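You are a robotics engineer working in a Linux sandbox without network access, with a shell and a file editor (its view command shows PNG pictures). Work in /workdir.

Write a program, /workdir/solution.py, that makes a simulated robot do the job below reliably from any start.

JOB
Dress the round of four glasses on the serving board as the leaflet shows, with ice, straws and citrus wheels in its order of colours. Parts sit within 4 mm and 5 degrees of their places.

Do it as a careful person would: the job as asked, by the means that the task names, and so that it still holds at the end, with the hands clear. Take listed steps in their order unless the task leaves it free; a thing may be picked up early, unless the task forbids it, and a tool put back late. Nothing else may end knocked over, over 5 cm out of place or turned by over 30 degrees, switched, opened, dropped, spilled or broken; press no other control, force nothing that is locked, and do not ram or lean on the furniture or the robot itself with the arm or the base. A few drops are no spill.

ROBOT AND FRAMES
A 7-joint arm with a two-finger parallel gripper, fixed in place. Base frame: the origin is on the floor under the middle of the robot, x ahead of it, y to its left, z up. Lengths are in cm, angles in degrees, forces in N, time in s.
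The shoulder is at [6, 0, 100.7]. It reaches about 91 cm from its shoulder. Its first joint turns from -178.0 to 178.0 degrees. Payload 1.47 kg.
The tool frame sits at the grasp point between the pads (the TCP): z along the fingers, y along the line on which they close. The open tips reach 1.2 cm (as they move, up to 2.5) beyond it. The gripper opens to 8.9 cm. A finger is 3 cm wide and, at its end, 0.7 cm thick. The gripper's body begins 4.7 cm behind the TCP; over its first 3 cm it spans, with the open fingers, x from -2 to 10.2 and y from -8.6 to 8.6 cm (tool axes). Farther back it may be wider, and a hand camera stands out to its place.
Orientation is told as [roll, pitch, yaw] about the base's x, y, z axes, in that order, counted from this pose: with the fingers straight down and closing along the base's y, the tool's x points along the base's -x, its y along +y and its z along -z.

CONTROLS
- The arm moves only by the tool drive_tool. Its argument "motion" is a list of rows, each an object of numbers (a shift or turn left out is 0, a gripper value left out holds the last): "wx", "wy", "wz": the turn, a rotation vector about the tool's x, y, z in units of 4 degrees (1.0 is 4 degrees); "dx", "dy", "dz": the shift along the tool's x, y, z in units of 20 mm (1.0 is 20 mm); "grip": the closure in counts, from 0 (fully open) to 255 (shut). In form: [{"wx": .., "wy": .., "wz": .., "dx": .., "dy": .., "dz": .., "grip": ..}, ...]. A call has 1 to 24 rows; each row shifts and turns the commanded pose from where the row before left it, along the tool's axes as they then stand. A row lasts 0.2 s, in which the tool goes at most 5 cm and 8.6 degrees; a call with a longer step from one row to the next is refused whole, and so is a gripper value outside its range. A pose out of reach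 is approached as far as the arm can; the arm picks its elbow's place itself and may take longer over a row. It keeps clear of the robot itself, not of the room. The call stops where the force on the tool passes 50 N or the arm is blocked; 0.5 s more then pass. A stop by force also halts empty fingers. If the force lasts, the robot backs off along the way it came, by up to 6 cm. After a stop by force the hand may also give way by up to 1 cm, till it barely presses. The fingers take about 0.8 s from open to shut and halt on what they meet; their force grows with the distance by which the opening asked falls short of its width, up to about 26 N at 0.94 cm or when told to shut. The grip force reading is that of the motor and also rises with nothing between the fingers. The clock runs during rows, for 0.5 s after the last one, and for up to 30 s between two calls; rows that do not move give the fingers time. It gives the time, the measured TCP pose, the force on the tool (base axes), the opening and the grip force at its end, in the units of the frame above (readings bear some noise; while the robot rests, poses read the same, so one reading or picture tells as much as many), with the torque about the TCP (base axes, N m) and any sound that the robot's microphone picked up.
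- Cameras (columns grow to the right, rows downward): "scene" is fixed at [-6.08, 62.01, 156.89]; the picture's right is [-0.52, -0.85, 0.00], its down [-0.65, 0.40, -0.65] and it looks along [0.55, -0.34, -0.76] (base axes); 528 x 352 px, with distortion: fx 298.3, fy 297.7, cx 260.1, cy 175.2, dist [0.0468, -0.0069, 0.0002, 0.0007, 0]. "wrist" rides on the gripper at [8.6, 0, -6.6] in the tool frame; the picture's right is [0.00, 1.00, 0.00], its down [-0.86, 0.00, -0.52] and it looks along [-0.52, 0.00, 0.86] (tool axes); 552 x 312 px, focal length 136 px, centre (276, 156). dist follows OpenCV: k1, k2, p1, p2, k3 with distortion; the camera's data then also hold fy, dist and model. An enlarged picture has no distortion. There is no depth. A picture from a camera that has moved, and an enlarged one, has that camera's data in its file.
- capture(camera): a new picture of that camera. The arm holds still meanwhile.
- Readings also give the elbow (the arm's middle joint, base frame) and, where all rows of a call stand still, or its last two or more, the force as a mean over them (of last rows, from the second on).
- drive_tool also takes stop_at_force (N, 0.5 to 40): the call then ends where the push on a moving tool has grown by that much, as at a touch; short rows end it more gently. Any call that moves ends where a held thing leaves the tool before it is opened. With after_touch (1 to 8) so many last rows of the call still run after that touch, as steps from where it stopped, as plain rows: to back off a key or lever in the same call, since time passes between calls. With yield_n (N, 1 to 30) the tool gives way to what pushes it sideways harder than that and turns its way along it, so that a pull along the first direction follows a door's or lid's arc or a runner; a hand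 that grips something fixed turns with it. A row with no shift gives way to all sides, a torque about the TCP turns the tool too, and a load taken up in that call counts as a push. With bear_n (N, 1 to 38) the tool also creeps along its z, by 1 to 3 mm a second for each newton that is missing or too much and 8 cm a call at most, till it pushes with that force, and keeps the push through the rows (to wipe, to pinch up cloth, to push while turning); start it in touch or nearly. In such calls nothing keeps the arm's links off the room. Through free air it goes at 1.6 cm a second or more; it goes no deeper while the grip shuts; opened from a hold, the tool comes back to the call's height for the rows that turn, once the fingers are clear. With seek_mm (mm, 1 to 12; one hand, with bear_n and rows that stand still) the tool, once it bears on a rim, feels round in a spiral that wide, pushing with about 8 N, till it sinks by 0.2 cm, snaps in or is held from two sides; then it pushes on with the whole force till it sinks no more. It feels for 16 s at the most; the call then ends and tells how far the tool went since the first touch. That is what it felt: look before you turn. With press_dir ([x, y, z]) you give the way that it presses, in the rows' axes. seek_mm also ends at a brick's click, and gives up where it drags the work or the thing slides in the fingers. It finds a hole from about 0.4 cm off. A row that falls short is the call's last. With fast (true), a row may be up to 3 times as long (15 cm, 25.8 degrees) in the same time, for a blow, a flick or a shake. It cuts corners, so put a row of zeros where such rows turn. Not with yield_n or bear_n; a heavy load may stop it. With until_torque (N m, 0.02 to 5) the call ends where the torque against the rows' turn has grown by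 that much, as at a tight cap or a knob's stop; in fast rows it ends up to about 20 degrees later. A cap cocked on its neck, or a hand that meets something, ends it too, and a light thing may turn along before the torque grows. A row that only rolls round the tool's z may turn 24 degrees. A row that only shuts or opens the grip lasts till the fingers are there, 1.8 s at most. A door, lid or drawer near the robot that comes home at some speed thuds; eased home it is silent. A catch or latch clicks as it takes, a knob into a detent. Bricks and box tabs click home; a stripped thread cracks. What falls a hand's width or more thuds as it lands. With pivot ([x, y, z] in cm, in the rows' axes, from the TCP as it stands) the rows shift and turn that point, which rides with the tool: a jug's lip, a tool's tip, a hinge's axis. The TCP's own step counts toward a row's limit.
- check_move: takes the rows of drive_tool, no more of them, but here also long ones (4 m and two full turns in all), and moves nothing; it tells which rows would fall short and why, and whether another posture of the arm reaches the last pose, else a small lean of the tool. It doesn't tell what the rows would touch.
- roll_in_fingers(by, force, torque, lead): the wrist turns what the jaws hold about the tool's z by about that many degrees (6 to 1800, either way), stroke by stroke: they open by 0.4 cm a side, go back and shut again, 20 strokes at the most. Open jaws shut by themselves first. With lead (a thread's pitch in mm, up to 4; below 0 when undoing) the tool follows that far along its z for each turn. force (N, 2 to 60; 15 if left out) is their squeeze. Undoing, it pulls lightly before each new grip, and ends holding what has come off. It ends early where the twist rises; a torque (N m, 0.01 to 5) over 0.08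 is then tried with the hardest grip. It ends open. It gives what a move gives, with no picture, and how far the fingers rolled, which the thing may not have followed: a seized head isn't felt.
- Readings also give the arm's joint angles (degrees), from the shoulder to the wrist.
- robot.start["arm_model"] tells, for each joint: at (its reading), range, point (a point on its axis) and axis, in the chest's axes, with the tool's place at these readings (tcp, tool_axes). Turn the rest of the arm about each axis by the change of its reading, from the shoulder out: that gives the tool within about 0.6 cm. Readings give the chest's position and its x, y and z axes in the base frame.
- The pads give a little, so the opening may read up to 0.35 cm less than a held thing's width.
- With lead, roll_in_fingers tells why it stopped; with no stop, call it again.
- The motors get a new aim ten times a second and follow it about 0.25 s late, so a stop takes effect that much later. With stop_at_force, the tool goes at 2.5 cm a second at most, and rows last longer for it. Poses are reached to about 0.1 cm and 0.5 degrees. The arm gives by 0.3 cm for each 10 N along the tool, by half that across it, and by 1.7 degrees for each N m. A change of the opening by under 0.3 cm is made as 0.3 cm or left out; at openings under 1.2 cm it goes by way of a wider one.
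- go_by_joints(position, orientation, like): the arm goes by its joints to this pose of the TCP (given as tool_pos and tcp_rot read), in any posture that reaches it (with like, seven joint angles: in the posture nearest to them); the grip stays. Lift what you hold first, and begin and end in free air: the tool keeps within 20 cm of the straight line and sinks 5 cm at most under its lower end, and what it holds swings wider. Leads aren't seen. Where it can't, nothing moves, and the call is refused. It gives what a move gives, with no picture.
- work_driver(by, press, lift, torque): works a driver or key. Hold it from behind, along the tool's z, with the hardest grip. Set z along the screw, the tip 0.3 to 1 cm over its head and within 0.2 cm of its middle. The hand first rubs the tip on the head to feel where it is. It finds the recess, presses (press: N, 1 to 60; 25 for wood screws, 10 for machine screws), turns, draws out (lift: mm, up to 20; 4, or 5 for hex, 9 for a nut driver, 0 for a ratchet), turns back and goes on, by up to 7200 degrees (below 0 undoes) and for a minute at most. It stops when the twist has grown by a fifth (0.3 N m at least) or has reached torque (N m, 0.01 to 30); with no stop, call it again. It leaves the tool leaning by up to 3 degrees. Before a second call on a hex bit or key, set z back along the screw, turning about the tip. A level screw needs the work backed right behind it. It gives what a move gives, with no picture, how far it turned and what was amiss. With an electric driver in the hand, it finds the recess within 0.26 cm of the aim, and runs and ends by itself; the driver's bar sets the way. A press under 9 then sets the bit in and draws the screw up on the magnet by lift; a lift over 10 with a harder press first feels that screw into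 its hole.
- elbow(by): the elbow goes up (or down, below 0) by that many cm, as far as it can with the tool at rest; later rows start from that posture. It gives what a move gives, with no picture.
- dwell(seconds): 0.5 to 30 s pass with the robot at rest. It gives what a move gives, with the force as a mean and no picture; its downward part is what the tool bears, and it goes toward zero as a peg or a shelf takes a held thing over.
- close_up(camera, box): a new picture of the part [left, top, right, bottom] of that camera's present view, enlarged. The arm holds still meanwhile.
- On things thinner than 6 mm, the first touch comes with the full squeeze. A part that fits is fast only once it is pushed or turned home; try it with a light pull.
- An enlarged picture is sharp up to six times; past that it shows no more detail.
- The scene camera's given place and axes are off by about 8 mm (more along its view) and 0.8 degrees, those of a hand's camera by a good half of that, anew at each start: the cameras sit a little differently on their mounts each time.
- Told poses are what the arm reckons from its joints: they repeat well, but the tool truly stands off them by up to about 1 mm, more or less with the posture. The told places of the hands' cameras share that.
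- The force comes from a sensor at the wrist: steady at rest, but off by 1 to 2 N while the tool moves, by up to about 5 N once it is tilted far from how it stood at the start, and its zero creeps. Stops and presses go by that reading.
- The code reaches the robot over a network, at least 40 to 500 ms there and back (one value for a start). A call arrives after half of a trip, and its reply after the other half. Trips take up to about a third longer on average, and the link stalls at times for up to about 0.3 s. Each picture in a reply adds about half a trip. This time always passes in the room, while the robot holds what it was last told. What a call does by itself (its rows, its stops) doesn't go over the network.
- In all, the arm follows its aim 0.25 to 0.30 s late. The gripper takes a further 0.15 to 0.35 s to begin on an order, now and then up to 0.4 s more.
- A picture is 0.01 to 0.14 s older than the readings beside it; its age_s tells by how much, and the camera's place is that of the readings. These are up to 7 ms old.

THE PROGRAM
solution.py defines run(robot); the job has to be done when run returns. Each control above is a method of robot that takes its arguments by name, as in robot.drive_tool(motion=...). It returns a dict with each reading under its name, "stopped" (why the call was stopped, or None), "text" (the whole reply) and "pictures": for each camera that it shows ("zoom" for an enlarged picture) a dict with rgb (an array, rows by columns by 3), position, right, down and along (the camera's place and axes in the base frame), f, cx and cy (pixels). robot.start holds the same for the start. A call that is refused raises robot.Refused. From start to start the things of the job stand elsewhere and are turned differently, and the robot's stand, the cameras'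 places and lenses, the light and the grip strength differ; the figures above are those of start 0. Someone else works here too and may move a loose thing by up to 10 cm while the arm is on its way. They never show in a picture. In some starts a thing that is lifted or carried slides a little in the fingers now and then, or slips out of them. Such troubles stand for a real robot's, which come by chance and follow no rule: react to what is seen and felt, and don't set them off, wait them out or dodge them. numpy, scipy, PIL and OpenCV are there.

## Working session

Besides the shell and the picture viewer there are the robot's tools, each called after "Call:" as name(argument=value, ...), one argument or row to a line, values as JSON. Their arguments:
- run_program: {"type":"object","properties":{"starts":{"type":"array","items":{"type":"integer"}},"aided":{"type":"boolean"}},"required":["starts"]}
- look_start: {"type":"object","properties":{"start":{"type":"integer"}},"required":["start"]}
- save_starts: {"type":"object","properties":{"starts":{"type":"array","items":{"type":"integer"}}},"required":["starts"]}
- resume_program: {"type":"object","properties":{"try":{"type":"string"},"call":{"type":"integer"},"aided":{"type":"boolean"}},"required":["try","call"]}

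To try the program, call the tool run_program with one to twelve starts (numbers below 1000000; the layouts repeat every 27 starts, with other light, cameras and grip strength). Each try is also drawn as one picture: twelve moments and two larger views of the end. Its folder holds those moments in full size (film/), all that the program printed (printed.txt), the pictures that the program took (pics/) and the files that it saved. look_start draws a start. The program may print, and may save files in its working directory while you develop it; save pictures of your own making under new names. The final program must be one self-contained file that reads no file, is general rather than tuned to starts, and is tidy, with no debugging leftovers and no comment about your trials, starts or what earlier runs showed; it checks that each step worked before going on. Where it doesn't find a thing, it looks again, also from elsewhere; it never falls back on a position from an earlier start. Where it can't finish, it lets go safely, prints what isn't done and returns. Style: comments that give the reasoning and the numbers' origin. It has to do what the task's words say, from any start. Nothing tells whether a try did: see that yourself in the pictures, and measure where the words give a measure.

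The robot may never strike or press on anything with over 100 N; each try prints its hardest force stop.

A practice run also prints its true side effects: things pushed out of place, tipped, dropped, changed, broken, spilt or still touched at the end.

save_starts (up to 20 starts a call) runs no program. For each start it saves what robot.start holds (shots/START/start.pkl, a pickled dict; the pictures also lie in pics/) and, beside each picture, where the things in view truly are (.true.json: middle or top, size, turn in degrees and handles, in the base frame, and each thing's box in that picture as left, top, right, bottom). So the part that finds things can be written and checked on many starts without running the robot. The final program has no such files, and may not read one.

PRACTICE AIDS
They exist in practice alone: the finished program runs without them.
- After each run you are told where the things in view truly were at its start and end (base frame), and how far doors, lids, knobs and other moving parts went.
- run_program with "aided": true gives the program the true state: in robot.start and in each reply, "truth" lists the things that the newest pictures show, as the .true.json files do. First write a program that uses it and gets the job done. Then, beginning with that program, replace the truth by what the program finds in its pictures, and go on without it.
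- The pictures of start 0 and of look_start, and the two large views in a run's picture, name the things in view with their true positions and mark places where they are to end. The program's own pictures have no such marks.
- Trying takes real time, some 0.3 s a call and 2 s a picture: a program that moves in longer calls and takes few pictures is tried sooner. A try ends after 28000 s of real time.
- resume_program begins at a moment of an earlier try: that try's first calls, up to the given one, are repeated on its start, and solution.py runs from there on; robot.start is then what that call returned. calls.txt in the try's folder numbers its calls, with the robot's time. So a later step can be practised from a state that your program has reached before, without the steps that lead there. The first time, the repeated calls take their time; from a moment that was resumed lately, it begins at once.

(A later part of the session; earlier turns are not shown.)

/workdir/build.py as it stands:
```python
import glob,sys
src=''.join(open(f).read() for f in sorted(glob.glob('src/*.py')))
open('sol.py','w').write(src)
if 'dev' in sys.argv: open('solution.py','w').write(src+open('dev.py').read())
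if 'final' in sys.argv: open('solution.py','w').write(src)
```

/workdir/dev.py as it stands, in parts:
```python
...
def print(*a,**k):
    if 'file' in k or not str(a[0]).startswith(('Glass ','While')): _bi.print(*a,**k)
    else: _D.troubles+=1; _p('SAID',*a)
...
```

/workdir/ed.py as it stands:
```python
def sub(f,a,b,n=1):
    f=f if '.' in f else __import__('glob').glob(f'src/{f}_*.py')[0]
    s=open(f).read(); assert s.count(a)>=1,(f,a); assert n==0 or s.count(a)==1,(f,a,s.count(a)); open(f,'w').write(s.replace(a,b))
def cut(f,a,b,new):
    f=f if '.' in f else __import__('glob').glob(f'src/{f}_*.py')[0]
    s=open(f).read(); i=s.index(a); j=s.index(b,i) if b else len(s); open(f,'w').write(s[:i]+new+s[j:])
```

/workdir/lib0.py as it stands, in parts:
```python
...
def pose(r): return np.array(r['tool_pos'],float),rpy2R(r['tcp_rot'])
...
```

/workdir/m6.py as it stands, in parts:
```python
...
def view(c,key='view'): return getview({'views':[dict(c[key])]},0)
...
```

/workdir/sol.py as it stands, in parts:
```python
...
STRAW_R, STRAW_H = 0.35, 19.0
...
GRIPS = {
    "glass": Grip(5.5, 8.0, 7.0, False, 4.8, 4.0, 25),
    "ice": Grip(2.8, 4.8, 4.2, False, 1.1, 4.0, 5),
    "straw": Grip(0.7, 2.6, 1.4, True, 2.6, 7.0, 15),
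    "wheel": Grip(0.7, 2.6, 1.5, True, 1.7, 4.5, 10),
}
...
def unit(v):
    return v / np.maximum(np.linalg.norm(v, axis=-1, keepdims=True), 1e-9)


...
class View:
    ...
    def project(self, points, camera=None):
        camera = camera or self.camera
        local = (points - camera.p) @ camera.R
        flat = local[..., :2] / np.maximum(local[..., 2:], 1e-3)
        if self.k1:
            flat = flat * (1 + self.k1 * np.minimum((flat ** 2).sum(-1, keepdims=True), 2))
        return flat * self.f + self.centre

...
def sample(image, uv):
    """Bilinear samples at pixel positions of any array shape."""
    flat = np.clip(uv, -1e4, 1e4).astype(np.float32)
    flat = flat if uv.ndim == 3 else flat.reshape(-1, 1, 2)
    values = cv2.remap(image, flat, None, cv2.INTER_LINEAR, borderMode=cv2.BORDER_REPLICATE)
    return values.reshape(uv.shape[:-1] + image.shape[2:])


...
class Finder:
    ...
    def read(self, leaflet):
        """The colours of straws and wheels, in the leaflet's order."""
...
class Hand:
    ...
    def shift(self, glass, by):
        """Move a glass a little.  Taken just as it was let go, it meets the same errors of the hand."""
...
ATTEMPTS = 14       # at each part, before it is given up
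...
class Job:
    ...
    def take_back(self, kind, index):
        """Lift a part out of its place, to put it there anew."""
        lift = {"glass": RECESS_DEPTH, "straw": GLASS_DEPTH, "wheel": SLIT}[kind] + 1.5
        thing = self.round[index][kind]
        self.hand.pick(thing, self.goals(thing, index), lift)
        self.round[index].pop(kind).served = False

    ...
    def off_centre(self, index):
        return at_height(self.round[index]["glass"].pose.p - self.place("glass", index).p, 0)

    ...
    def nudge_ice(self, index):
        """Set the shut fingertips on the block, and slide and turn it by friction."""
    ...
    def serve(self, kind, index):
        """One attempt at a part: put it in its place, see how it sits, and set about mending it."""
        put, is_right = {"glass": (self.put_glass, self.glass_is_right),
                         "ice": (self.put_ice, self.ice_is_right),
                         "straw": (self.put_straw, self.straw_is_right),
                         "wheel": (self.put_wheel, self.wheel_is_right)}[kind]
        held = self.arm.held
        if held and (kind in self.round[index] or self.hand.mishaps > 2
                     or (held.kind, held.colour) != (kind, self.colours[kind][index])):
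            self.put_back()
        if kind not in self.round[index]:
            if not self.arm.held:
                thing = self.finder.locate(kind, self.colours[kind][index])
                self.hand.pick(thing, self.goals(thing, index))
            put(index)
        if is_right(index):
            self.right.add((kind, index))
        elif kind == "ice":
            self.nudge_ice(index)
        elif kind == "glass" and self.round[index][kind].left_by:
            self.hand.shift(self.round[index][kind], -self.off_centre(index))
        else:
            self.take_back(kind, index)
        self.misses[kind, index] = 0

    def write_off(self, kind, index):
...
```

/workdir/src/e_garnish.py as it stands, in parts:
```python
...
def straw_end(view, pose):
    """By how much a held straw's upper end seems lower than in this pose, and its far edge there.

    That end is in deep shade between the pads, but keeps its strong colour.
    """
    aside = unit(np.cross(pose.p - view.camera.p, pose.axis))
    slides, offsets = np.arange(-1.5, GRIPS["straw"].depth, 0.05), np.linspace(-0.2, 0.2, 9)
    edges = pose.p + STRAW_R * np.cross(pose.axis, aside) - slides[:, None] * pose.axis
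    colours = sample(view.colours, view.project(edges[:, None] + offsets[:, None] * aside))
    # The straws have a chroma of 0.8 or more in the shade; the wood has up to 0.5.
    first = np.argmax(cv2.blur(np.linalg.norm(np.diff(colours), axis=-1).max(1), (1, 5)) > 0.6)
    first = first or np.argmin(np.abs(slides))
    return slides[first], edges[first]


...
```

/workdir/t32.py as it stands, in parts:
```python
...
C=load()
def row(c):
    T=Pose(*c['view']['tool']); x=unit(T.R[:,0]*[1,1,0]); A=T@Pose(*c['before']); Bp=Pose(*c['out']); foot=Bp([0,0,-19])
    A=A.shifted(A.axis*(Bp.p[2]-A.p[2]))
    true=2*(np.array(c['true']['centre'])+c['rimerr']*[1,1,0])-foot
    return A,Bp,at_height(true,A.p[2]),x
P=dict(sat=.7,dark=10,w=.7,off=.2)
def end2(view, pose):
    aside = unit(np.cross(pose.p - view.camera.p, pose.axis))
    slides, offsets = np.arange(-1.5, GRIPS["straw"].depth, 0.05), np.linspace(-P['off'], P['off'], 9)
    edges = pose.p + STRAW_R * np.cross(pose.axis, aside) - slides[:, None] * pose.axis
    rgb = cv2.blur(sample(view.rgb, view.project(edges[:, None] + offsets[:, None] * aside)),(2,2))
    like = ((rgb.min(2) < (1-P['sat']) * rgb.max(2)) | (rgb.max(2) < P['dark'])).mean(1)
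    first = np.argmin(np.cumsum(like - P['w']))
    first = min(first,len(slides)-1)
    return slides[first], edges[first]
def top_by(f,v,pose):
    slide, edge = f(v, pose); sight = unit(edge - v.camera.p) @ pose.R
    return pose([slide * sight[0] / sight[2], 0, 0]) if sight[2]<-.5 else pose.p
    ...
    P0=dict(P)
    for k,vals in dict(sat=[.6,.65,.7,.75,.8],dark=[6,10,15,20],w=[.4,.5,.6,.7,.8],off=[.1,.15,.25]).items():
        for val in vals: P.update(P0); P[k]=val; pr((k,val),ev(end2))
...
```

View /workdir/v/a.png

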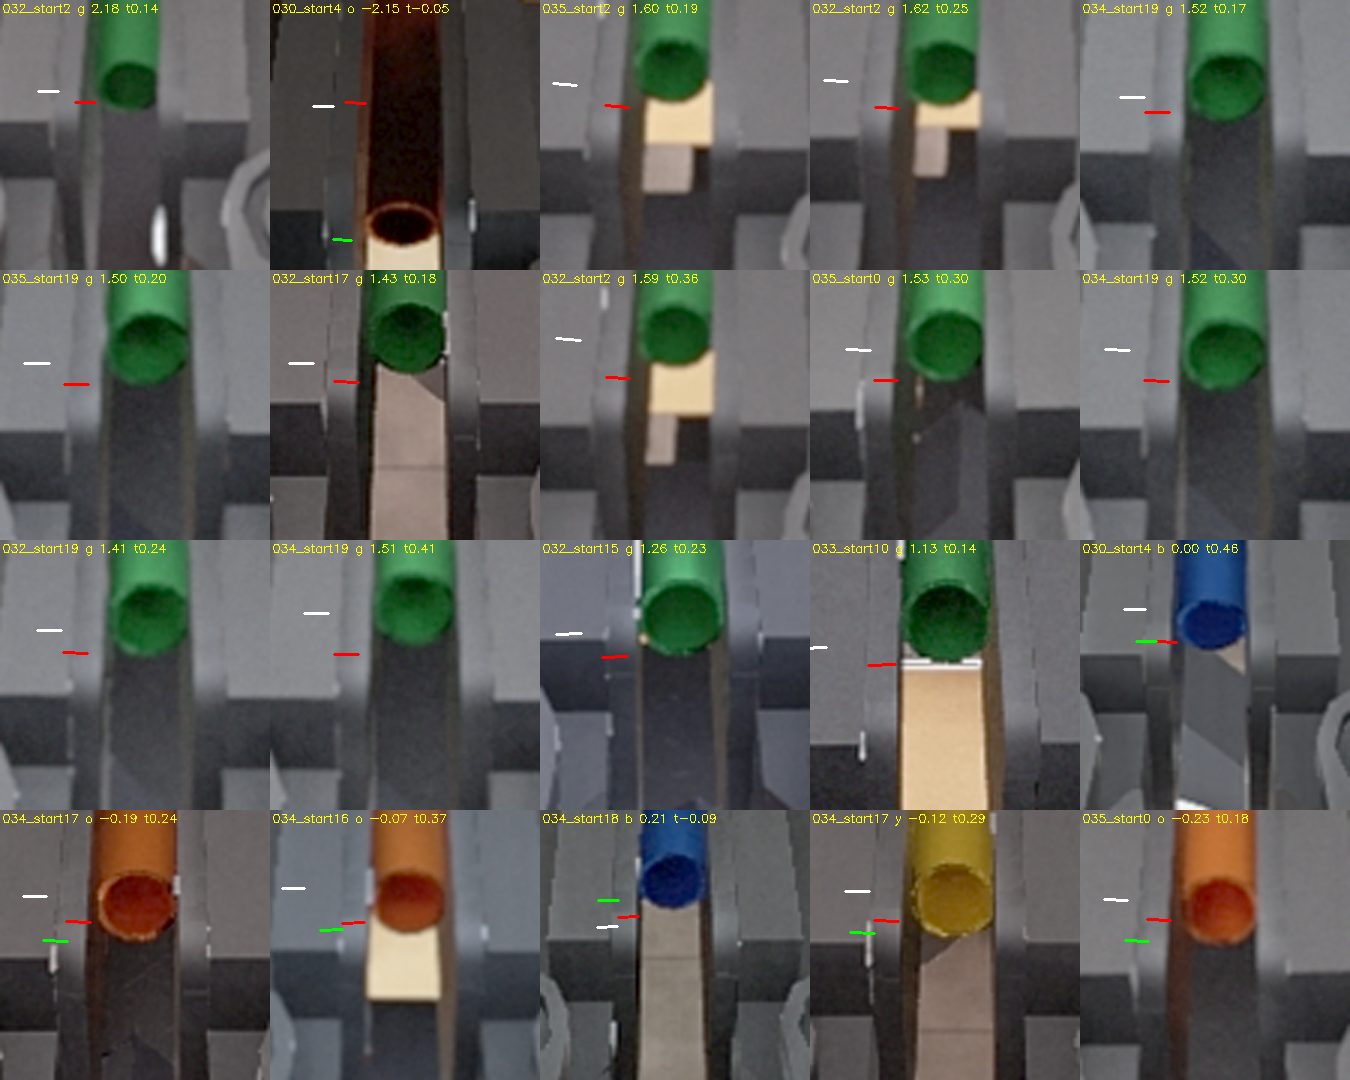

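```bash
cd /workdir && python - <<'E'
s=open('t32.py').read()
s=s.replace("P=dict(sat=.7,dark=10,w=.7,off=.2)","P=dict(sat=.65,dark=10,w=.6,off=.2,cool=.6)").replace("| (rgb.max(2) < P['dark'])","| (rgb[...,0] < P['cool']*rgb.max(2)) | (rgb.max(2) < P['dark'])")
s=s.replace("dict(sat=[.6,.65,.7,.75,.8],","dict(cool=[.5,.7],sat=[.6,.7,.75],")
s+='''    Z=np.array([c['true']['centre'][2]-r[1]([0,0,-9.5])[2] for c,r in zip(C,RR)]); print('dz',Z.mean().round(2),Z.std().round(2),np.corrcoef(Z,e)[0,1])
    ok=abs(Z)<1; print(np.polyfit(Z[ok],e[ok],1),np.corrcoef(Z[ok],e[ok])[0,1])
    for i in bad: print(C[i]['run'],C[i]['colour'],'e %.2f dz %.2f'%(e[i],Z[i]),C[i]['rimerr'].round(2),C[i]['result'])
    import collections
    G=collections.defaultdict(list)
    for c,x in zip(C,e): G[c['run']].append(x)
    for k,v in G.items(): print(k,np.round(v,2))
'''
open('t32.py','w').write(s)
E
python t32.py
```

```text
A med -0.10 sd 0.21 mad 0.14 >.2: 51 >.3: 20
old med -0.09 sd 0.28 mad 0.15 >.2: 53 >.3: 31
('cool', 0.5) med -0.09 sd 0.19 mad 0.13 >.2: 29 >.3: 10
('cool', 0.7) med -0.10 sd 0.30 mad 0.14 >.2: 36 >.3: 14
('sat', 0.6) med -0.10 sd 0.19 mad 0.13 >.2: 29 >.3: 9
('sat', 0.7) med -0.09 sd 0.19 mad 0.13 >.2: 30 >.3: 10
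('sat', 0.75) med -0.09 sd 0.19 mad 0.13 >.2: 31 >.3: 8
('dark', 6) med -0.09 sd 0.19 mad 0.13 >.2: 30 >.3: 10
('dark', 10) med -0.09 sd 0.19 mad 0.13 >.2: 30 >.3: 10
('dark', 15) med -0.09 sd 0.22 mad 0.13 >.2: 34 >.3: 12
('dark', 20) med -0.10 sd 0.32 mad 0.15 >.2: 49 >.3: 30
('w', 0.4) med -0.12 sd 0.31 mad 0.13 >.2: 34 >.3: 14
('w', 0.5) med -0.11 sd 0.31 mad 0.13 >.2: 34 >.3: 12
('w', 0.6) med -0.09 sd 0.19 mad 0.13 >.2: 30 >.3: 10
('w', 0.7) med -0.09 sd 0.19 mad 0.13 >.2: 28 >.3: 10
('w', 0.8) med -0.07 sd 0.19 mad 0.14 >.2: 35 >.3: 11
('off', 0.1) med -0.12 sd 0.25 mad 0.14 >.2: 32 >.3: 11
('off', 0.15) med -0.11 sd 0.25 mad 0.13 >.2: 31 >.3: 9
('off', 0.25) med -0.08 sd 0.19 mad 0.14 >.2: 29 >.3: 11
dz 0.09 0.1 -0.6184110332219548
[-0.48681513 -0.06545768] -0.263513744054444
030_start4 orange e -2.10 dz 1.12 [0.   0.11 6.79] ('RIGHT', '0.04 -0.25 -0.10 yaw 41.8 tilt 0.4')
030_start4 blue e -0.52 dz 0.13 [0.03 0.13 6.8 ] None
030_start5 blue e -0.46 dz 0.28 [-0.1  -0.04  6.77] ('RIGHT', '-0.02 0.05 0.08 yaw -0.0 tilt 0.2')
034_start17 orange e -0.44 dz 0.07 [0.14 0.03 6.79] ('WRONG', '-0.04 -0.33 0.04 yaw 0.0 tilt 0.1')
032_start19 green e -0.44 dz 0.16 [ 0.16 -0.15  6.83] ('WRONG', '0.05 0.35 -0.00 yaw 39.3 tilt 2.8')
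034_start16 orange e -0.43 dz 0.35 [0.05 0.05 6.78] ('RIGHT', '0.10 -0.18 -0.01 yaw -0.0 tilt 0.3')
034_start17 yellow e -0.41 dz 0.17 [0.13 0.01 6.77] ('RIGHT', '0.01 -0.20 -0.02 yaw 0.0 tilt 0.1')
035_start0 orange e -0.41 dz 0.10 [ 0.19 -0.04  6.82] ('RIGHT', '-0.04 -0.17 0.03 yaw -43.8 tilt 0.7')
034_start18 blue e 0.22 dz -0.17 [-0.16  0.03  6.95] ('RIGHT', '0.01 -0.20 -0.13 yaw 0.1 tilt 0.1')
030_start4 blue e -0.39 dz 0.13 [0.03 0.13 6.78] ('RIGHT', '-0.02 -0.17 0.04 yaw -0.0 tilt 0.1')
034_start19 green e -0.38 dz 0.05 [ 0.21 -0.12  6.84] ('WRONG', '-0.09 -0.40 -0.02 yaw -0.0 tilt 0.4')
030_start5 blue e 0.17 dz 0.08 [-0.14 -0.07  6.75] ('WRONG', '2.27 -0.72 -0.09 yaw -0.1 tilt 6.9')
033_start8 orange e -0.35 dz 0.16 [0.06 0.01 6.76] ('RIGHT', '-0.04 -0.05 -0.02 yaw 0.0 tilt 0.4')
030_start4 blue e -0.35 dz 0.03 [0.04 0.15 6.8 ] ('RIGHT', '0.08 -0.16 0.03 yaw 0.0 tilt 0.6')
030_start9 orange e 0.16 dz 0.11 [-0.14  0.12  6.8 ] ('RIGHT', '0.01 -0.10 0.01 yaw -0.0 tilt 0.3')
030_start10 orange e 0.16 dz 0.05 [-0.    0.02  6.76] ('RIGHT', '0.07 0.04 -0.08 yaw 0.0 tilt 0.1')
034_start19 orange e -0.34 dz 0.05 [ 0.19 -0.13  6.83] ('RIGHT', '-0.32 0.03 0.05 yaw 39.3 tilt 1.0')
030_start10 orange e -0.34 dz 0.04 [ 0.02 -0.06  6.78] ('WRONG', '-2.37 -0.87 -0.16 yaw -44.6 tilt 8.1')
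035_start19 blue e -0.34 dz 0.05 [ 0.17 -0.12  6.86] ('RIGHT', '-0.16 -0.26 -0.08 yaw 39.3 tilt 0.2')
034_start19 green e -0.33 dz 0.05 [ 0.2  -0.13  6.84] ('RIGHT', '-0.05 -0.07 -0.03 yaw -0.0 tilt 0.7')
030_start10 [-0.15 -0.01 -0.18  0.02  0.16 -0.18 -0.09 -0.16 -0.34 -0.04 -0.21 -0.08
 -0.24 -0.07 -0.31 -0.19]
030_start4 [-0.14 -0.03 -0.19 -0.39 -0.1  -0.2  -0.03 -0.1  -0.08 -0.14 -2.1  -0.25
 -0.28 -0.35 -0.13 -0.52]
030_start5 [-0.15  0.07  0.07  0.1   0.07 -0.46 -0.04 -0.06 -0.06  0.17 -0.17 -0.1
 -0.06 -0.09 -0.25 -0.27]
030_start7 [-0.12 -0.14 -0.12 -0.17 -0.22 -0.16  0.03  0.02 -0.11 -0.05  0.11  0.01
  0.03 -0.23 -0.11 -0.01]
030_start8 [-0.1  -0.22 -0.22 -0.09  0.04  0.04 -0.01  0.06  0.06 -0.28  0.14 -0.11
 -0.2  -0.11 -0.1  -0.03]
030_start9 [-0.22 -0.02 -0.16 -0.03 -0.23 -0.   -0.02 -0.12 -0.04 -0.06 -0.16  0.15
  0.05 -0.05  0.16 -0.12]
031_start14 [0.05]
032_start0 [-0.3]
032_start15 [-0.14 -0.23 -0.09]
032_start17 [-0.03]
032_start19 [-0.28 -0.21 -0.2  -0.44 -0.18]
032_start2 [-0.12 -0.17 -0.19]
033_start10 [-0.08 -0.26 -0.28 -0.1  -0.25]
033_start11 [-0.15 -0.09  0.07  0.04]
033_start13 [-0.05  0.05 -0.16  0.13]
033_start14 [ 0.04 -0.27 -0.26 -0.01 -0.08 -0.02 -0.11]
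033_start7 [-0.06  0.02 -0.09 -0.23]
033_start8 [-0.08 -0.35 -0.06 -0.04 -0.14]
034_start12 [-0.01 -0.11 -0.09 -0.03 -0.17 -0.16]
034_start15 [-0.07 -0.09 -0.18 -0.14 -0.06]
034_start16 [-0.06 -0.43 -0.01  0.06]
034_start17 [-0.15 -0.07 -0.44 -0.27 -0.08 -0.41 -0.21 -0.2  -0.27]
034_start18 [-0.09  0.    0.    0.11  0.22  0.11]
034_start19 [-0.38 -0.25 -0.33 -0.34 -0.22 -0.04]
035_start0 [-0.27 -0.41 -0.06 -0.23 -0.04 -0.08 -0.07]
035_start1 [-0.18  0.04 -0.08  0.03  0.1   0.   -0.03  0.09  0.11 -0.01  0.06  0.12
  0.14  0.06 -0.21 -0.07  0.07 -0.03]
035_start17 [-0.27 -0.29 -0.18 -0.07 -0.21 -0.05]
035_start19 [-0.2  -0.15 -0.34 -0.21 -0.17 -0.18]
035_start2 [-0.03 -0.    0.15 -0.1 ]
035_start3 [ 0.    0.04 -0.2  -0.1  -0.05 -0.02  0.02]
```

```bash
cd /workdir && cp -r src src_v35 && python - <<'E'
from ed import *
cut('e','    That end is in deep shade between','    return slides[first], edges[first]','''    That end is in deep shade between the pads: strongly coloured, or nearly black in its hollow.
    """
    aside = unit(np.cross(pose.p - view.camera.p, pose.axis))
    slides, offsets = np.arange(-1.5, GRIPS["straw"].depth, 0.05), np.linspace(-0.2, 0.2, 9)
    edges = pose.p + STRAW_R * np.cross(pose.axis, aside) - slides[:, None] * pose.axis
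    rgb = cv2.blur(sample(view.rgb, view.project(edges[:, None] + offsets[:, None] * aside)), (2, 2))
    # In the wood, red is the strongest of the three colours, and blue has at least 0.4 of it.
    strongest = rgb.max(-1)
    straw = (rgb[..., 2] < 0.3 * strongest) | (rgb[..., 0] < 0.6 * strongest) | (strongest < 10)
    first = min(np.argmin(np.cumsum(straw.mean(1) - 0.65)) + 1, len(slides) - 1)
''')
sub('j','''        elif kind == "ice":
            self.nudge_ice(index)
        elif kind == "glass" and self.round[index][kind].left_by:
            self.hand.shift(self.round[index][kind], -self.off_centre(index))
        else:
            self.take_back(kind, index)
        self.misses[kind, index] = 0
''','''        elif self.attempts[kind, index] < ATTEMPTS:
            self.mend(kind, index)
        self.misses[kind, index] = 0

    def mend(self, kind, index):
        if kind == "ice":
            self.nudge_ice(index)
        elif kind == "glass" and self.round[index][kind].left_by:
            self.hand.shift(self.round[index][kind], -self.off_centre(index))
        else:
            self.take_back(kind, index)
''')
E
sed -n '/^def straw_end/,/^def spot_held/p' src/e_garnish.py; python build.py; python - <<'E'
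from t32 import *
e=np.array([(top_by(straw_end,view(c),row(c)[0])-row(c)[2])@row(c)[3] for c in C]); m=np.median(e); print(m,e.std(),(abs(e-m)>.2).sum(),(abs(e-m)>.3).sum(),np.sort(e)[[0,1,2,-3,-2,-1]])
E
```

```text
def straw_end(view, pose):
    """By how much a held straw's upper end seems lower than in this pose, and its far edge there.

    That end is in deep shade between the pads: strongly coloured, or nearly black in its hollow.
    """
    aside = unit(np.cross(pose.p - view.camera.p, pose.axis))
    slides, offsets = np.arange(-1.5, GRIPS["straw"].depth, 0.05), np.linspace(-0.2, 0.2, 9)
    edges = pose.p + STRAW_R * np.cross(pose.axis, aside) - slides[:, None] * pose.axis
    rgb = cv2.blur(sample(view.rgb, view.project(edges[:, None] + offsets[:, None] * aside)), (2, 2))
    # In the wood, red is the strongest of the three colours, and blue has at least 0.4 of it.
    strongest = rgb.max(-1)
    straw = (rgb[..., 2] < 0.3 * strongest) | (rgb[..., 0] < 0.6 * strongest) | (strongest < 10)
    first = min(np.argmin(np.cumsum(straw.mean(1) - 0.65)) + 1, len(slides) - 1)
    return slides[first], edges[first]


def spot_held_straw(view, pose, colour, gauged):
-0.04738268333930252 0.18728327354069463 32 9 [-2.01308625 -0.45951535 -0.39914629  0.20907534  0.21629895  0.26259011]
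```

```bash
cd /workdir && cat src/d_ice.py src/g_arm.py
```

```text
# ---------------------------------------------------------------------------------------------
# Ice blocks: a pose is that of the middle of an end face, with z along the block and out of it
# ---------------------------------------------------------------------------------------------
def block_edges(step):
    """Points on the block's 12 edges, with the normals of the two faces that meet there."""
    half = np.array([ICE_W, ICE_W, ICE_H]) / 2
    points, first, second = [], [], []
    for a, b, c in (0, 1, 2), (0, 2, 1), (1, 2, 0):
        for sign_a, sign_b in itertools.product((-1, 1), repeat=2):
            # The corners are rounded, so the points keep 4 mm from them.
            for t in np.linspace(-1, 1, int(2 * half[c] / step) + 1) * (half[c] - 0.4):
                one, two = np.eye(3)[a] * sign_a, np.eye(3)[b] * sign_b
                points.append((one + two) * (half - ICE_ROUNDING) + np.eye(3)[c] * t - UP * half)
                first.append(one)
                second.append(two)
    return np.array(points), np.array(first), np.array(second)


def block_outline(view, edges, pose, whole):
    """Pixels and normals of the edge points, and which lie on the silhouette or the upper face."""
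    points, first, second = pose(edges[0]), edges[1] @ pose.R.T, edges[2] @ pose.R.T
    sight = unit(view.camera.p - points)
    tangent = np.cross(first, second)
    out = unit(np.cross(tangent, sight))
    if whole:
        use = (sight * first).sum(1) * (sight * second).sum(1) < 0
        outward = first + second
    else:
        use = np.maximum(first[:, 2], second[:, 2]) > 0.75
        outward = np.where(first[:, 2:] > second[:, 2:], second, first)
    out *= np.sign((out * outward).sum(1, keepdims=True))
    # The brightness falls off 0.4 mm inside the true edge, where the rounding turns away.
    return across(view, points + (ICE_ROUNDING - 0.04) * out, tangent, out) + (use,)


def resting_block(middle, yaw, lying):
    """The pose of a block that stands or lies with its middle at this point."""
    axes = turn(UP * yaw) @ turn([0, 90 * lying, 0])
    return Pose(middle + axes[:, 2] * ICE_H / 2, axes)


def spot_ice(views, area, table):
    """Scores and poses of blocks, best first.  Against wood and mat, ice is bright and bluish."""
    cell, found = 0.25, []
    for lying in False, True:
        height, length = (ICE_W, ICE_H) if lying else (ICE_H, ICE_W)
        grid = area.grid(cell, table + MAT / 3 + height)
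        points, outs = rectangle(length, ICE_W, cell, 0.3)
        score, yaws = match_outline(edge_field(views, grid, "icy"), cell, points, -outs,
                                    np.arange(0, 180 if lying else 90, 7.5))
        for row, col, value in peaks(score, 10, 3 / cell):
            middle = grid[row, col] - UP * height / 2
            seeing = showing(views, middle)
            if value < 0.15 or not seeing:
                continue
            yaw = area.frame.yaw + yaws[row, col]
            spread = [0.2, 1, 1, 15, 0.1, 0.1] if lying else [1, 1, 0.2, 0.1, 0.1, 15]
            pose, support = verify_ice(seeing, resting_block(middle, yaw, lying), spread, 4)
            found.append((overall(support), pose))
    return found


def verify_ice(views, pose, spread, reach):
    """Fit the upper face of a block on the table.  The support also counts the rest of its looks."""
    pose, face = fit_ice(views, pose, spread, reach)
    whole = fit_ice(views, pose, [0.05] * 6, 2, whole=True)[1]
    # The steel rack has a like outline; but across it the brightness varies by 0.35, on ice by 0.1.
    upward = np.round(pose.R[2])
    inner = np.array(list(itertools.product(np.linspace(-0.7, 0.7, 7), repeat=3)))
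    points = pose(((1 - np.abs(upward)) * inner + upward - UP) * [ICE_W, ICE_W, ICE_H] / 2)
    uneven = [np.ptp(np.percentile(sample(view.map("icy"), view.project(points)), [10, 90]))
              for view in views]
    return pose, (face + whole) / 2 * np.interp(uneven, [0.2, 0.35], [1.0, 0.6])


def spot_ice_in(views, top):
    """Pose and support of a block in a glass; `top` is where the middle of its upper face belongs."""
    cell = 0.08
    area = around(top, 3.2)
    grid = area.grid(cell, top[2])
    points, outs = rectangle(ICE_W - 0.1, ICE_W - 0.1, cell, 0.3)
    score, yaws = match_outline(edge_field(views, grid, "icy"), cell, points, -outs, np.arange(0, 90, 5.0))
    # The glass's wall keeps the block's middle within 8 mm of its own.
    score[np.linalg.norm(grid - top, axis=-1) > 1.0] = -1
    return best_fit(fit_ice(views, upright(grid[row, col], yaws[row, col]), [0.2, 0.2, 0.1, 0.1, 0.1, 8], 4)
                    for row, col, _ in peaks(score, 3, 0.3 / cell))


def fit_ice(views, pose, spread, reach, whole=False):
    """Fit the block's upper face, or its whole silhouette.  `spread` has three shifts and three turns.

    It turns about its middle, or, if the silhouette is fitted, about the end that the fingers hold.
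    """
    edges = block_edges(0.35)
    end = Pose(UP * (0.5 if whole else ICE_H / 2))
    middle = pose @ end.inverse()

    def outline(x, view):
        return block_outline(view, edges, middle.nudged(x) @ end, whole)

    x, support = fit_outline(views, outline, spread, narrowing(reach, 2), icy_edge, 0.025, slack(views))
    return middle.nudged(x) @ end, support


# ---------------------------------------------------------------------------------------------
# The arm
# ---------------------------------------------------------------------------------------------
UPPER_ARM, FOREARM = 29.8, 35.1     # shoulder to elbow to wrist, from the arm's model
UPPER_ARM_KINK, FOREARM_KINK = 10.15, 12.75     # between these lines and the links' roll axes
WRIST_OFFSET, HAND_LENGTH = 7.6, 24.7
DOWNWARD = np.diag([-1.0, 1.0, -1.0])       # the tool's axes at roll = pitch = yaw = 0
PICTURE = np.array([552, 312])
TOUCHED = "as much as was asked"    # how a stop at a touch is told
FINGERS_ROW = 182                   # the open fingers show below this row of the wrist picture


# strain: how awkward a posture is, with 1 for about the arm's limit
Posture = namedtuple("Posture", "strain angles wrist elbow")


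class Refusal(Trouble):
    """The robot has refused a call, and nothing has moved."""


class Slipped(Trouble):
    """The held part has left the fingers."""


def tool_axes(side, lean):
    """Fingers down, the camera towards the bearing `side`; then the fingers lean out that way."""
    return turn(UP * side) @ turn([0, -lean, 0]) @ np.diag([1.0, -1.0, -1.0])


def between(a, b, step, turning):
    """Poses on the straight way from a to b, `step` cm and `turning` degrees apart at the most."""
    way, twist = b.p - a.p, turn_of(a.R.T @ b.R)
    count = int(max(np.linalg.norm(way) / step, np.linalg.norm(twist) / turning)) + 1
    return [Pose(a.p + t * way, a.R @ turn(t * twist)) for t in np.arange(1, count + 1) / count]


def stacked(poses):
    return np.array([pose.p for pose in poses]), np.array([pose.R for pose in poses])


def dot(a, b):
    return (a * b).sum(-1, keepdims=True)


def corner_angle(a, b, opposite):
    """A triangle's angle between the sides a and b, in radians."""
    return np.arccos(np.clip((a ** 2 + b ** 2 - opposite ** 2) / (2 * a * b), -1, 1))


def over(value, easy, limit):
    """0 up to the easy value, 1 at the limit."""
    return np.maximum((value - easy) / (limit - easy), 0) ** 2


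class Arm:
    """Moves the hand through the room, and takes pictures with it."""

    def __init__(self, robot, room):
        self.robot, self.room = robot, room
        start = robot.start
        self.shoulder = np.add(start["chest position"], start["arm_model"]["point"][1])
        self.note(start)
        self.modelled = self.pose.shifted(-np.array(start["chest position"]))
        whole = View(start["pictures"]["wrist"])
        self.lens, self.focal = self.pose.inverse() @ whole.told, whole.f
        self.mount = np.zeros(6)        # the camera's error, once calibrated
        self.reach = UPPER_ARM + FOREARM    # of the wrist; less is assumed after falling short
        self.attempt = 0                # each further attempt at a step looks from other places
        self.held, self.grasp = None, None      # the part in the fingers; its pose in the tool's frame

    def note(self, reply):
        axes = Rotation.from_euler("xyz", reply["tcp_rot"], degrees=True).as_matrix()
        self.pose = Pose(reply["tool_pos"], axes @ DOWNWARD)
        self.width, self.squeeze = reply["grip_width"], reply["grasp_force"]
        self.force, self.torque = np.array(reply["contact_force"]), np.array(reply["ft_torque"])
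        self.angles = np.array(reply["joint angles"])

    def call(self, control, **arguments):
        """Use one of the robot's controls, and keep up with its readings."""
        try:
            reply = getattr(self.robot, control)(**arguments)
        except self.robot.Refused as refusal:
            raise Refusal(f"{control} was refused: {refusal}") from None
        if "tool_pos" in reply:
            self.note(reply)
        stopped = reply.get("stopped") or ""
        if self.held and ("left the tool" in stopped or self.width < 0.2):
            raise Slipped(f"the {self.held} slipped out of the fingers")
        if stopped and TOUCHED not in stopped:
            raise Trouble(f"the arm was stopped: {stopped}")
        return reply

    def outward(self, point):
        return float(bearing(point - self.shoulder))

    # ----- judging poses -----
    def posture(self, poses):
        """The plain posture for each pose: the elbow upright over the line from shoulder to wrist."""
        p, R = stacked(poses)
        z = R[:, :, 2]
        flange = p - HAND_LENGTH * z - self.shoulder
        forearm = unit(flange * [1, 1, 0])
        # The wrist sits beside the tool's axis, on the forearm's side; a few rounds settle where.
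        for _ in range(12):
            offset = unit(forearm - dot(forearm, z) * z)
            wrist = flange - WRIST_OFFSET * offset
            out, span = unit(wrist * [1, 1, 0]), np.linalg.norm(wrist, axis=1, keepdims=True)
            rise = np.arcsin(wrist[:, 2:] / span)
            at_wrist = corner_angle(span, FOREARM, UPPER_ARM)
            dip = rise - at_wrist - np.radians(FOREARM_KINK)
            forearm = unit(forearm + 2 * (np.cos(dip) * out + np.sin(dip) * UP))
        elbow = wrist - FOREARM * (np.cos(rise - at_wrist) * out + np.sin(rise - at_wrist) * UP)
        side, hinge = np.cross(UP, out), np.cross(forearm, z)
        angles = np.degrees(np.hstack([
            np.arctan2(out[:, 1:2], out[:, :1]),
            np.arctan2(dot(elbow, out), elbow[:, 2:]) - np.radians(UPPER_ARM_KINK),
            0 * span,
            np.pi - corner_angle(UPPER_ARM, FOREARM, span) + np.radians(UPPER_ARM_KINK + FOREARM_KINK),
            np.arctan2(dot(np.cross(side, hinge), forearm), dot(side, hinge)),
            np.arccos(np.clip(dot(forearm, z), -1, 1)),
            np.arctan2(dot(np.cross(offset, R[:, :, 0]), z), dot(offset, R[:, :, 0]))]))
        roll, bend, twist = np.abs(angles[:, 4:5]), angles[:, 5:6], np.abs(angles[:, 6:])
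        # Limits: the arm stretched or folded, the wrist straight or wound up, the elbow at the mast.
        # A straight wrist does little harm while the hand stays in the arm's plane.
        short = self.reach - span
        strain = (over(-short, -5.9, -1.4) + over(-short, -1.2, -0.6) + over(-span, -34, -25)
                  + over(-bend, -35, -18) * np.interp(roll, [15, 45], [0.4, 1]) + over(bend, 135, 160)
                  + over(roll, 55, 90) + over(twist, 125, 165)
                  + over(-dot(wrist, out), -20, -12) + over(-dot(elbow, out), 12, 22))
        return Posture(strain[:, 0], angles, wrist + self.shoulder, elbow + self.shoulder)

    def tool_at(self, angles):
        """The tool's pose at these joint angles."""
        model, pose = self.robot.start["arm_model"], Pose(self.robot.start["chest position"])
        for point, axis, change in zip(model["point"], model["axis"], angles - model["at"]):
            axes = turn(np.multiply(axis, change))
            pose = pose @ Pose(point - axes @ point, axes)
        return pose @ self.modelled

    def judge(self, poses, width, without=(), margin=1.5, headroom=None, laden=False):
        """A cost for each pose, from posture and nearness to things; up to about 1 it will do."""
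        strain, _, wrist, elbow = self.posture(poses)
        balls = [BODY_BALLS, finger_balls(width, -1), finger_balls(width, 1)]
        if laden and self.held:
            part = self.held.balls()
            balls.append(np.c_[self.grasp(part[:, :3]), part[:, 3]])
        balls = np.vstack(balls)
        p, R = stacked(poses)
        forearm = wrist[:, None] + np.linspace(0, 0.6, 4)[:, None] * (elbow - wrist)[:, None]
        centres = np.hstack([forearm, p[:, None] + balls[:, :3] @ R.transpose(0, 2, 1)])
        radii = np.r_[[6.0] * 4, balls[:, 3]]
        heights = centres[..., 2] - radii - self.room.table
        cost = strain + over(-self.room.gap(centres, radii, without), -margin, -0.2)
        # Low things (tray, tins, the garnish stand) aren't mapped, so only fingers come near the table.
        cost += over(-heights[:, :4 + len(BODY_BALLS)].min(1), -6, -2.5)
        if headroom:
            cost += over(-heights.min(1), -headroom - 0.5, -headroom)
        return cost

    # ----- moving -----
    def rows(self, poses):
        """Rows that lead from the present pose through the given ones."""
        rows = []
        for here, there in zip([self.pose] + poses, poses):
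            step = here.inverse() @ there
            values = np.r_[step.p / 2, turn_of(step.R) / 4]
            rows.append(dict(zip(("dx", "dy", "dz", "wx", "wy", "wz"), map(float, values))))
        return rows

    def drive(self, poses, touch=None):
        """Go through the poses.  With `touch` (N), stop at a touch, and tell whether there was one."""
        options = {"stop_at_force": touch} if touch else {}
        for first in range(0, len(poses), 24):
            if self.call("drive_tool", motion=self.rows(poses[first:first + 24]), **options)["stopped"]:
                return True
        return False

    def slide(self, goal, touch=None, step=3.0, turning=6.0):
        """Go straight to the goal, in rows of `step` cm and `turning` degrees at the most."""
        touched = self.drive(between(self.pose, goal, step, turning), touch)
        if not touched and not self.is_at(goal):
            self.reach = max(self.reach - 0.3, UPPER_ARM + FOREARM - 1.5)
            raise Trouble("the arm fell short of its goal")
        return touched

    def is_at(self, goal):
        return (np.linalg.norm(goal.p - self.pose.p) < 0.6
                and np.linalg.norm(turn_of(self.pose.R.T @ goal.R)) < 2.5)

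    def twist(self, pose):
        """By how much the camera's side of the hand is turned away from outwards."""
        return wrap(bearing((swing(pose.axis, -UP) @ pose.R)[:, 0]) - self.outward(pose.p))

    def corner(self, pose, height):
        """The pose raised to that height, and drawn in or out if the arm doesn't reach it there."""
        if height <= pose.p[2]:
            return pose
        pulls = np.array([0, -3, 3, -6, 6, -10, 10, -15, -20])
        options = [pose.lifted_to(height).shifted(pull * heading(self.outward(pose.p))) for pull in pulls]
        return options[np.argmin(np.maximum(self.posture(options).strain, 0.4) + 0.02 * np.abs(pulls))]

    def route(self, goal):
        """The best way to the goal: straight up, across by the joints, and straight down."""
        ends = max(self.judge([self.pose, goal], self.width, margin=2.5, laden=True).max(), 0.3)
        headroom = self.room.headroom if apart(self.pose.p, goal.p) > 5 else None
        routes = []
        for rise in np.arange(0, 44, 2.0):
            height = min(self.pose.p[2], goal.p[2]) + rise
            first, last = self.corner(self.pose, height), self.corner(goal, height)
            now, begin, end = self.posture([self.pose, first, last]).angles
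            begin = self.angles + wrap(begin - now)
            count = int(np.abs(end - begin).max() / 4) + 2
            across = [self.tool_at(angles) for angles in np.linspace(begin, end, count)] + [last]
            upright_legs = between(self.pose, first, 2.0, 6.0) + between(last, goal, 2.0, 6.0)
            worst = max(self.judge(across, self.width, margin=2.5, headroom=headroom, laden=True).max(),
                        self.judge(upright_legs, self.width, margin=2.5, laden=True).max())
            routes.append((max(worst, ends) + 0.01 * rise, first, across, end))
            if worst <= ends:
                break
        cost, first, across, angles = min(routes, key=lambda entry: entry[0])
        if cost > ends + 2:
            raise Trouble("there is no clear way for the hand")
        return first, across, angles

    def travel(self, goal):
        """Go to a pose in free air.

        The way across goes by the joints, since long rows would let the elbow drift far sideways.
        """
        first, across, angles = self.route(goal)
        if first is not self.pose:
            self.slide(first, step=4.0)
        last = across[-1]
        orientation = Rotation.from_matrix(last.R @ DOWNWARD).as_euler("xyz", degrees=True)
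        try:
            self.call("go_by_joints", position=last.p.tolist(), orientation=orientation.tolist(),
                      like=angles.tolist())
        except Refusal:
            for pose in across:
                self.slide(pose, step=4.0)
        if np.linalg.norm(goal.p - self.pose.p) > 0.2:
            self.slide(goal, step=4.0)

    def grip(self, width):
        counts = int(np.clip(round(255 * (1 - width / OPEN)), 0, 255))
        self.call("drive_tool", motion=[{"grip": counts}])

    # ----- looking -----
    def aim(self, tools, point, radius):
        """Where a ball shows in the whole wrist picture from these poses, and its radius in pixels."""
        p, R = stacked(tools)
        local = self.lens.inverse()(np.einsum("ni,nij->nj", point - p, R))
        depth = np.maximum(local[:, 2], 1.0)
        return local[:, :2] / depth[:, None] * self.focal + PICTURE / 2, radius * self.focal / depth

    def picture(self, points, radius):
        """An enlarged picture, from where the hand is, that shows balls round the points."""
        aims = [self.aim([self.pose], point, radius) for point in np.atleast_2d(points)]
        low = np.min([pixel[0] - size for pixel, size in aims], 0)
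        high = np.max([pixel[0] + size for pixel, size in aims], 0)
        # The box keeps the picture's shape (23 by 13), and enlarges it six times at the most.
        centre = (low + high) / 2
        box = np.array([23, 13]) * int(np.clip(np.ceil(((high - low) / [23, 13]).max()), 4, 24))
        corner = np.clip(np.round(centre - box / 2), 0, PICTURE - box).astype(int)
        reply = self.call("close_up", camera="wrist", box=[int(v) for v in (*corner, *(corner + box))])
        view = View(reply["pictures"]["zoom"], self.mount)
        view.fingers = finger_mask(view, self.pose, self.width)
        return view

    def look(self, point, radius, camera, facing=None):
        """Picture the ball round the point with the camera as near to that place as the arm allows."""
        out = self.outward(camera)
        facing = self.outward(point) if facing is None else facing
        axes = [(0.3 * (twist / 45) ** 2, tool_axes(facing + twist, lean))
                for twist in (0, -20, 20, -45, 45, -70, 70) for lean in range(-15, 70, 8)]
        places = [(abs(pull) / 12 + rise / 12, camera + pull * heading(out) + rise * UP)
                  for pull in (0, -3, -6, -10, -15, -20, -26, 4, 8, 13, 19) for rise in (0, 3, 7, 12)]
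        costs, tools = zip(*[(a + b, Pose(place - R @ self.lens.p, R)) for a, R in axes for b, place in places])
        pixel, size = self.aim(tools, point, radius)
        # The ball is to show near the picture's middle, above the fingers.
        cut = np.maximum(pixel[:, 1] + size - FINGERS_ROW, 0) + np.maximum(size - pixel[:, 1], 0)
        costs = (np.array(costs) + 2 * self.posture(tools).strain + (cut / 15) ** 2
                 + (((pixel - [276, 130]) / [300, 150]) ** 2).sum(1))
        best = np.argsort(costs)[:300]
        judged = self.judge([tools[i] for i in best], self.width, margin=3.0,
                            headroom=self.room.headroom, laden=True)
        self.travel(tools[best[np.argmin(costs[best] + 2 * judged)]])
        return self.picture(point, radius)

    def look_round(self, point, radius, height, aside, back=0.0, sides=(-90, 90)):
        """Pictures from several sides, which together tell how far away a thing is."""
        out = self.outward(point) + 40 * np.sin(2.4 * self.attempt)
        cameras = [at_height(point + aside * heading(out + side) - back * heading(out), height)
                   for side in sides]
        cameras.sort(key=lambda camera: apart(camera, self.pose.p))
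        return [self.look(point, radius, camera) for camera in cameras]
```

```bash
cd /workdir && python build.py dev && python -c "import solution"
```

```text
(no output)
```

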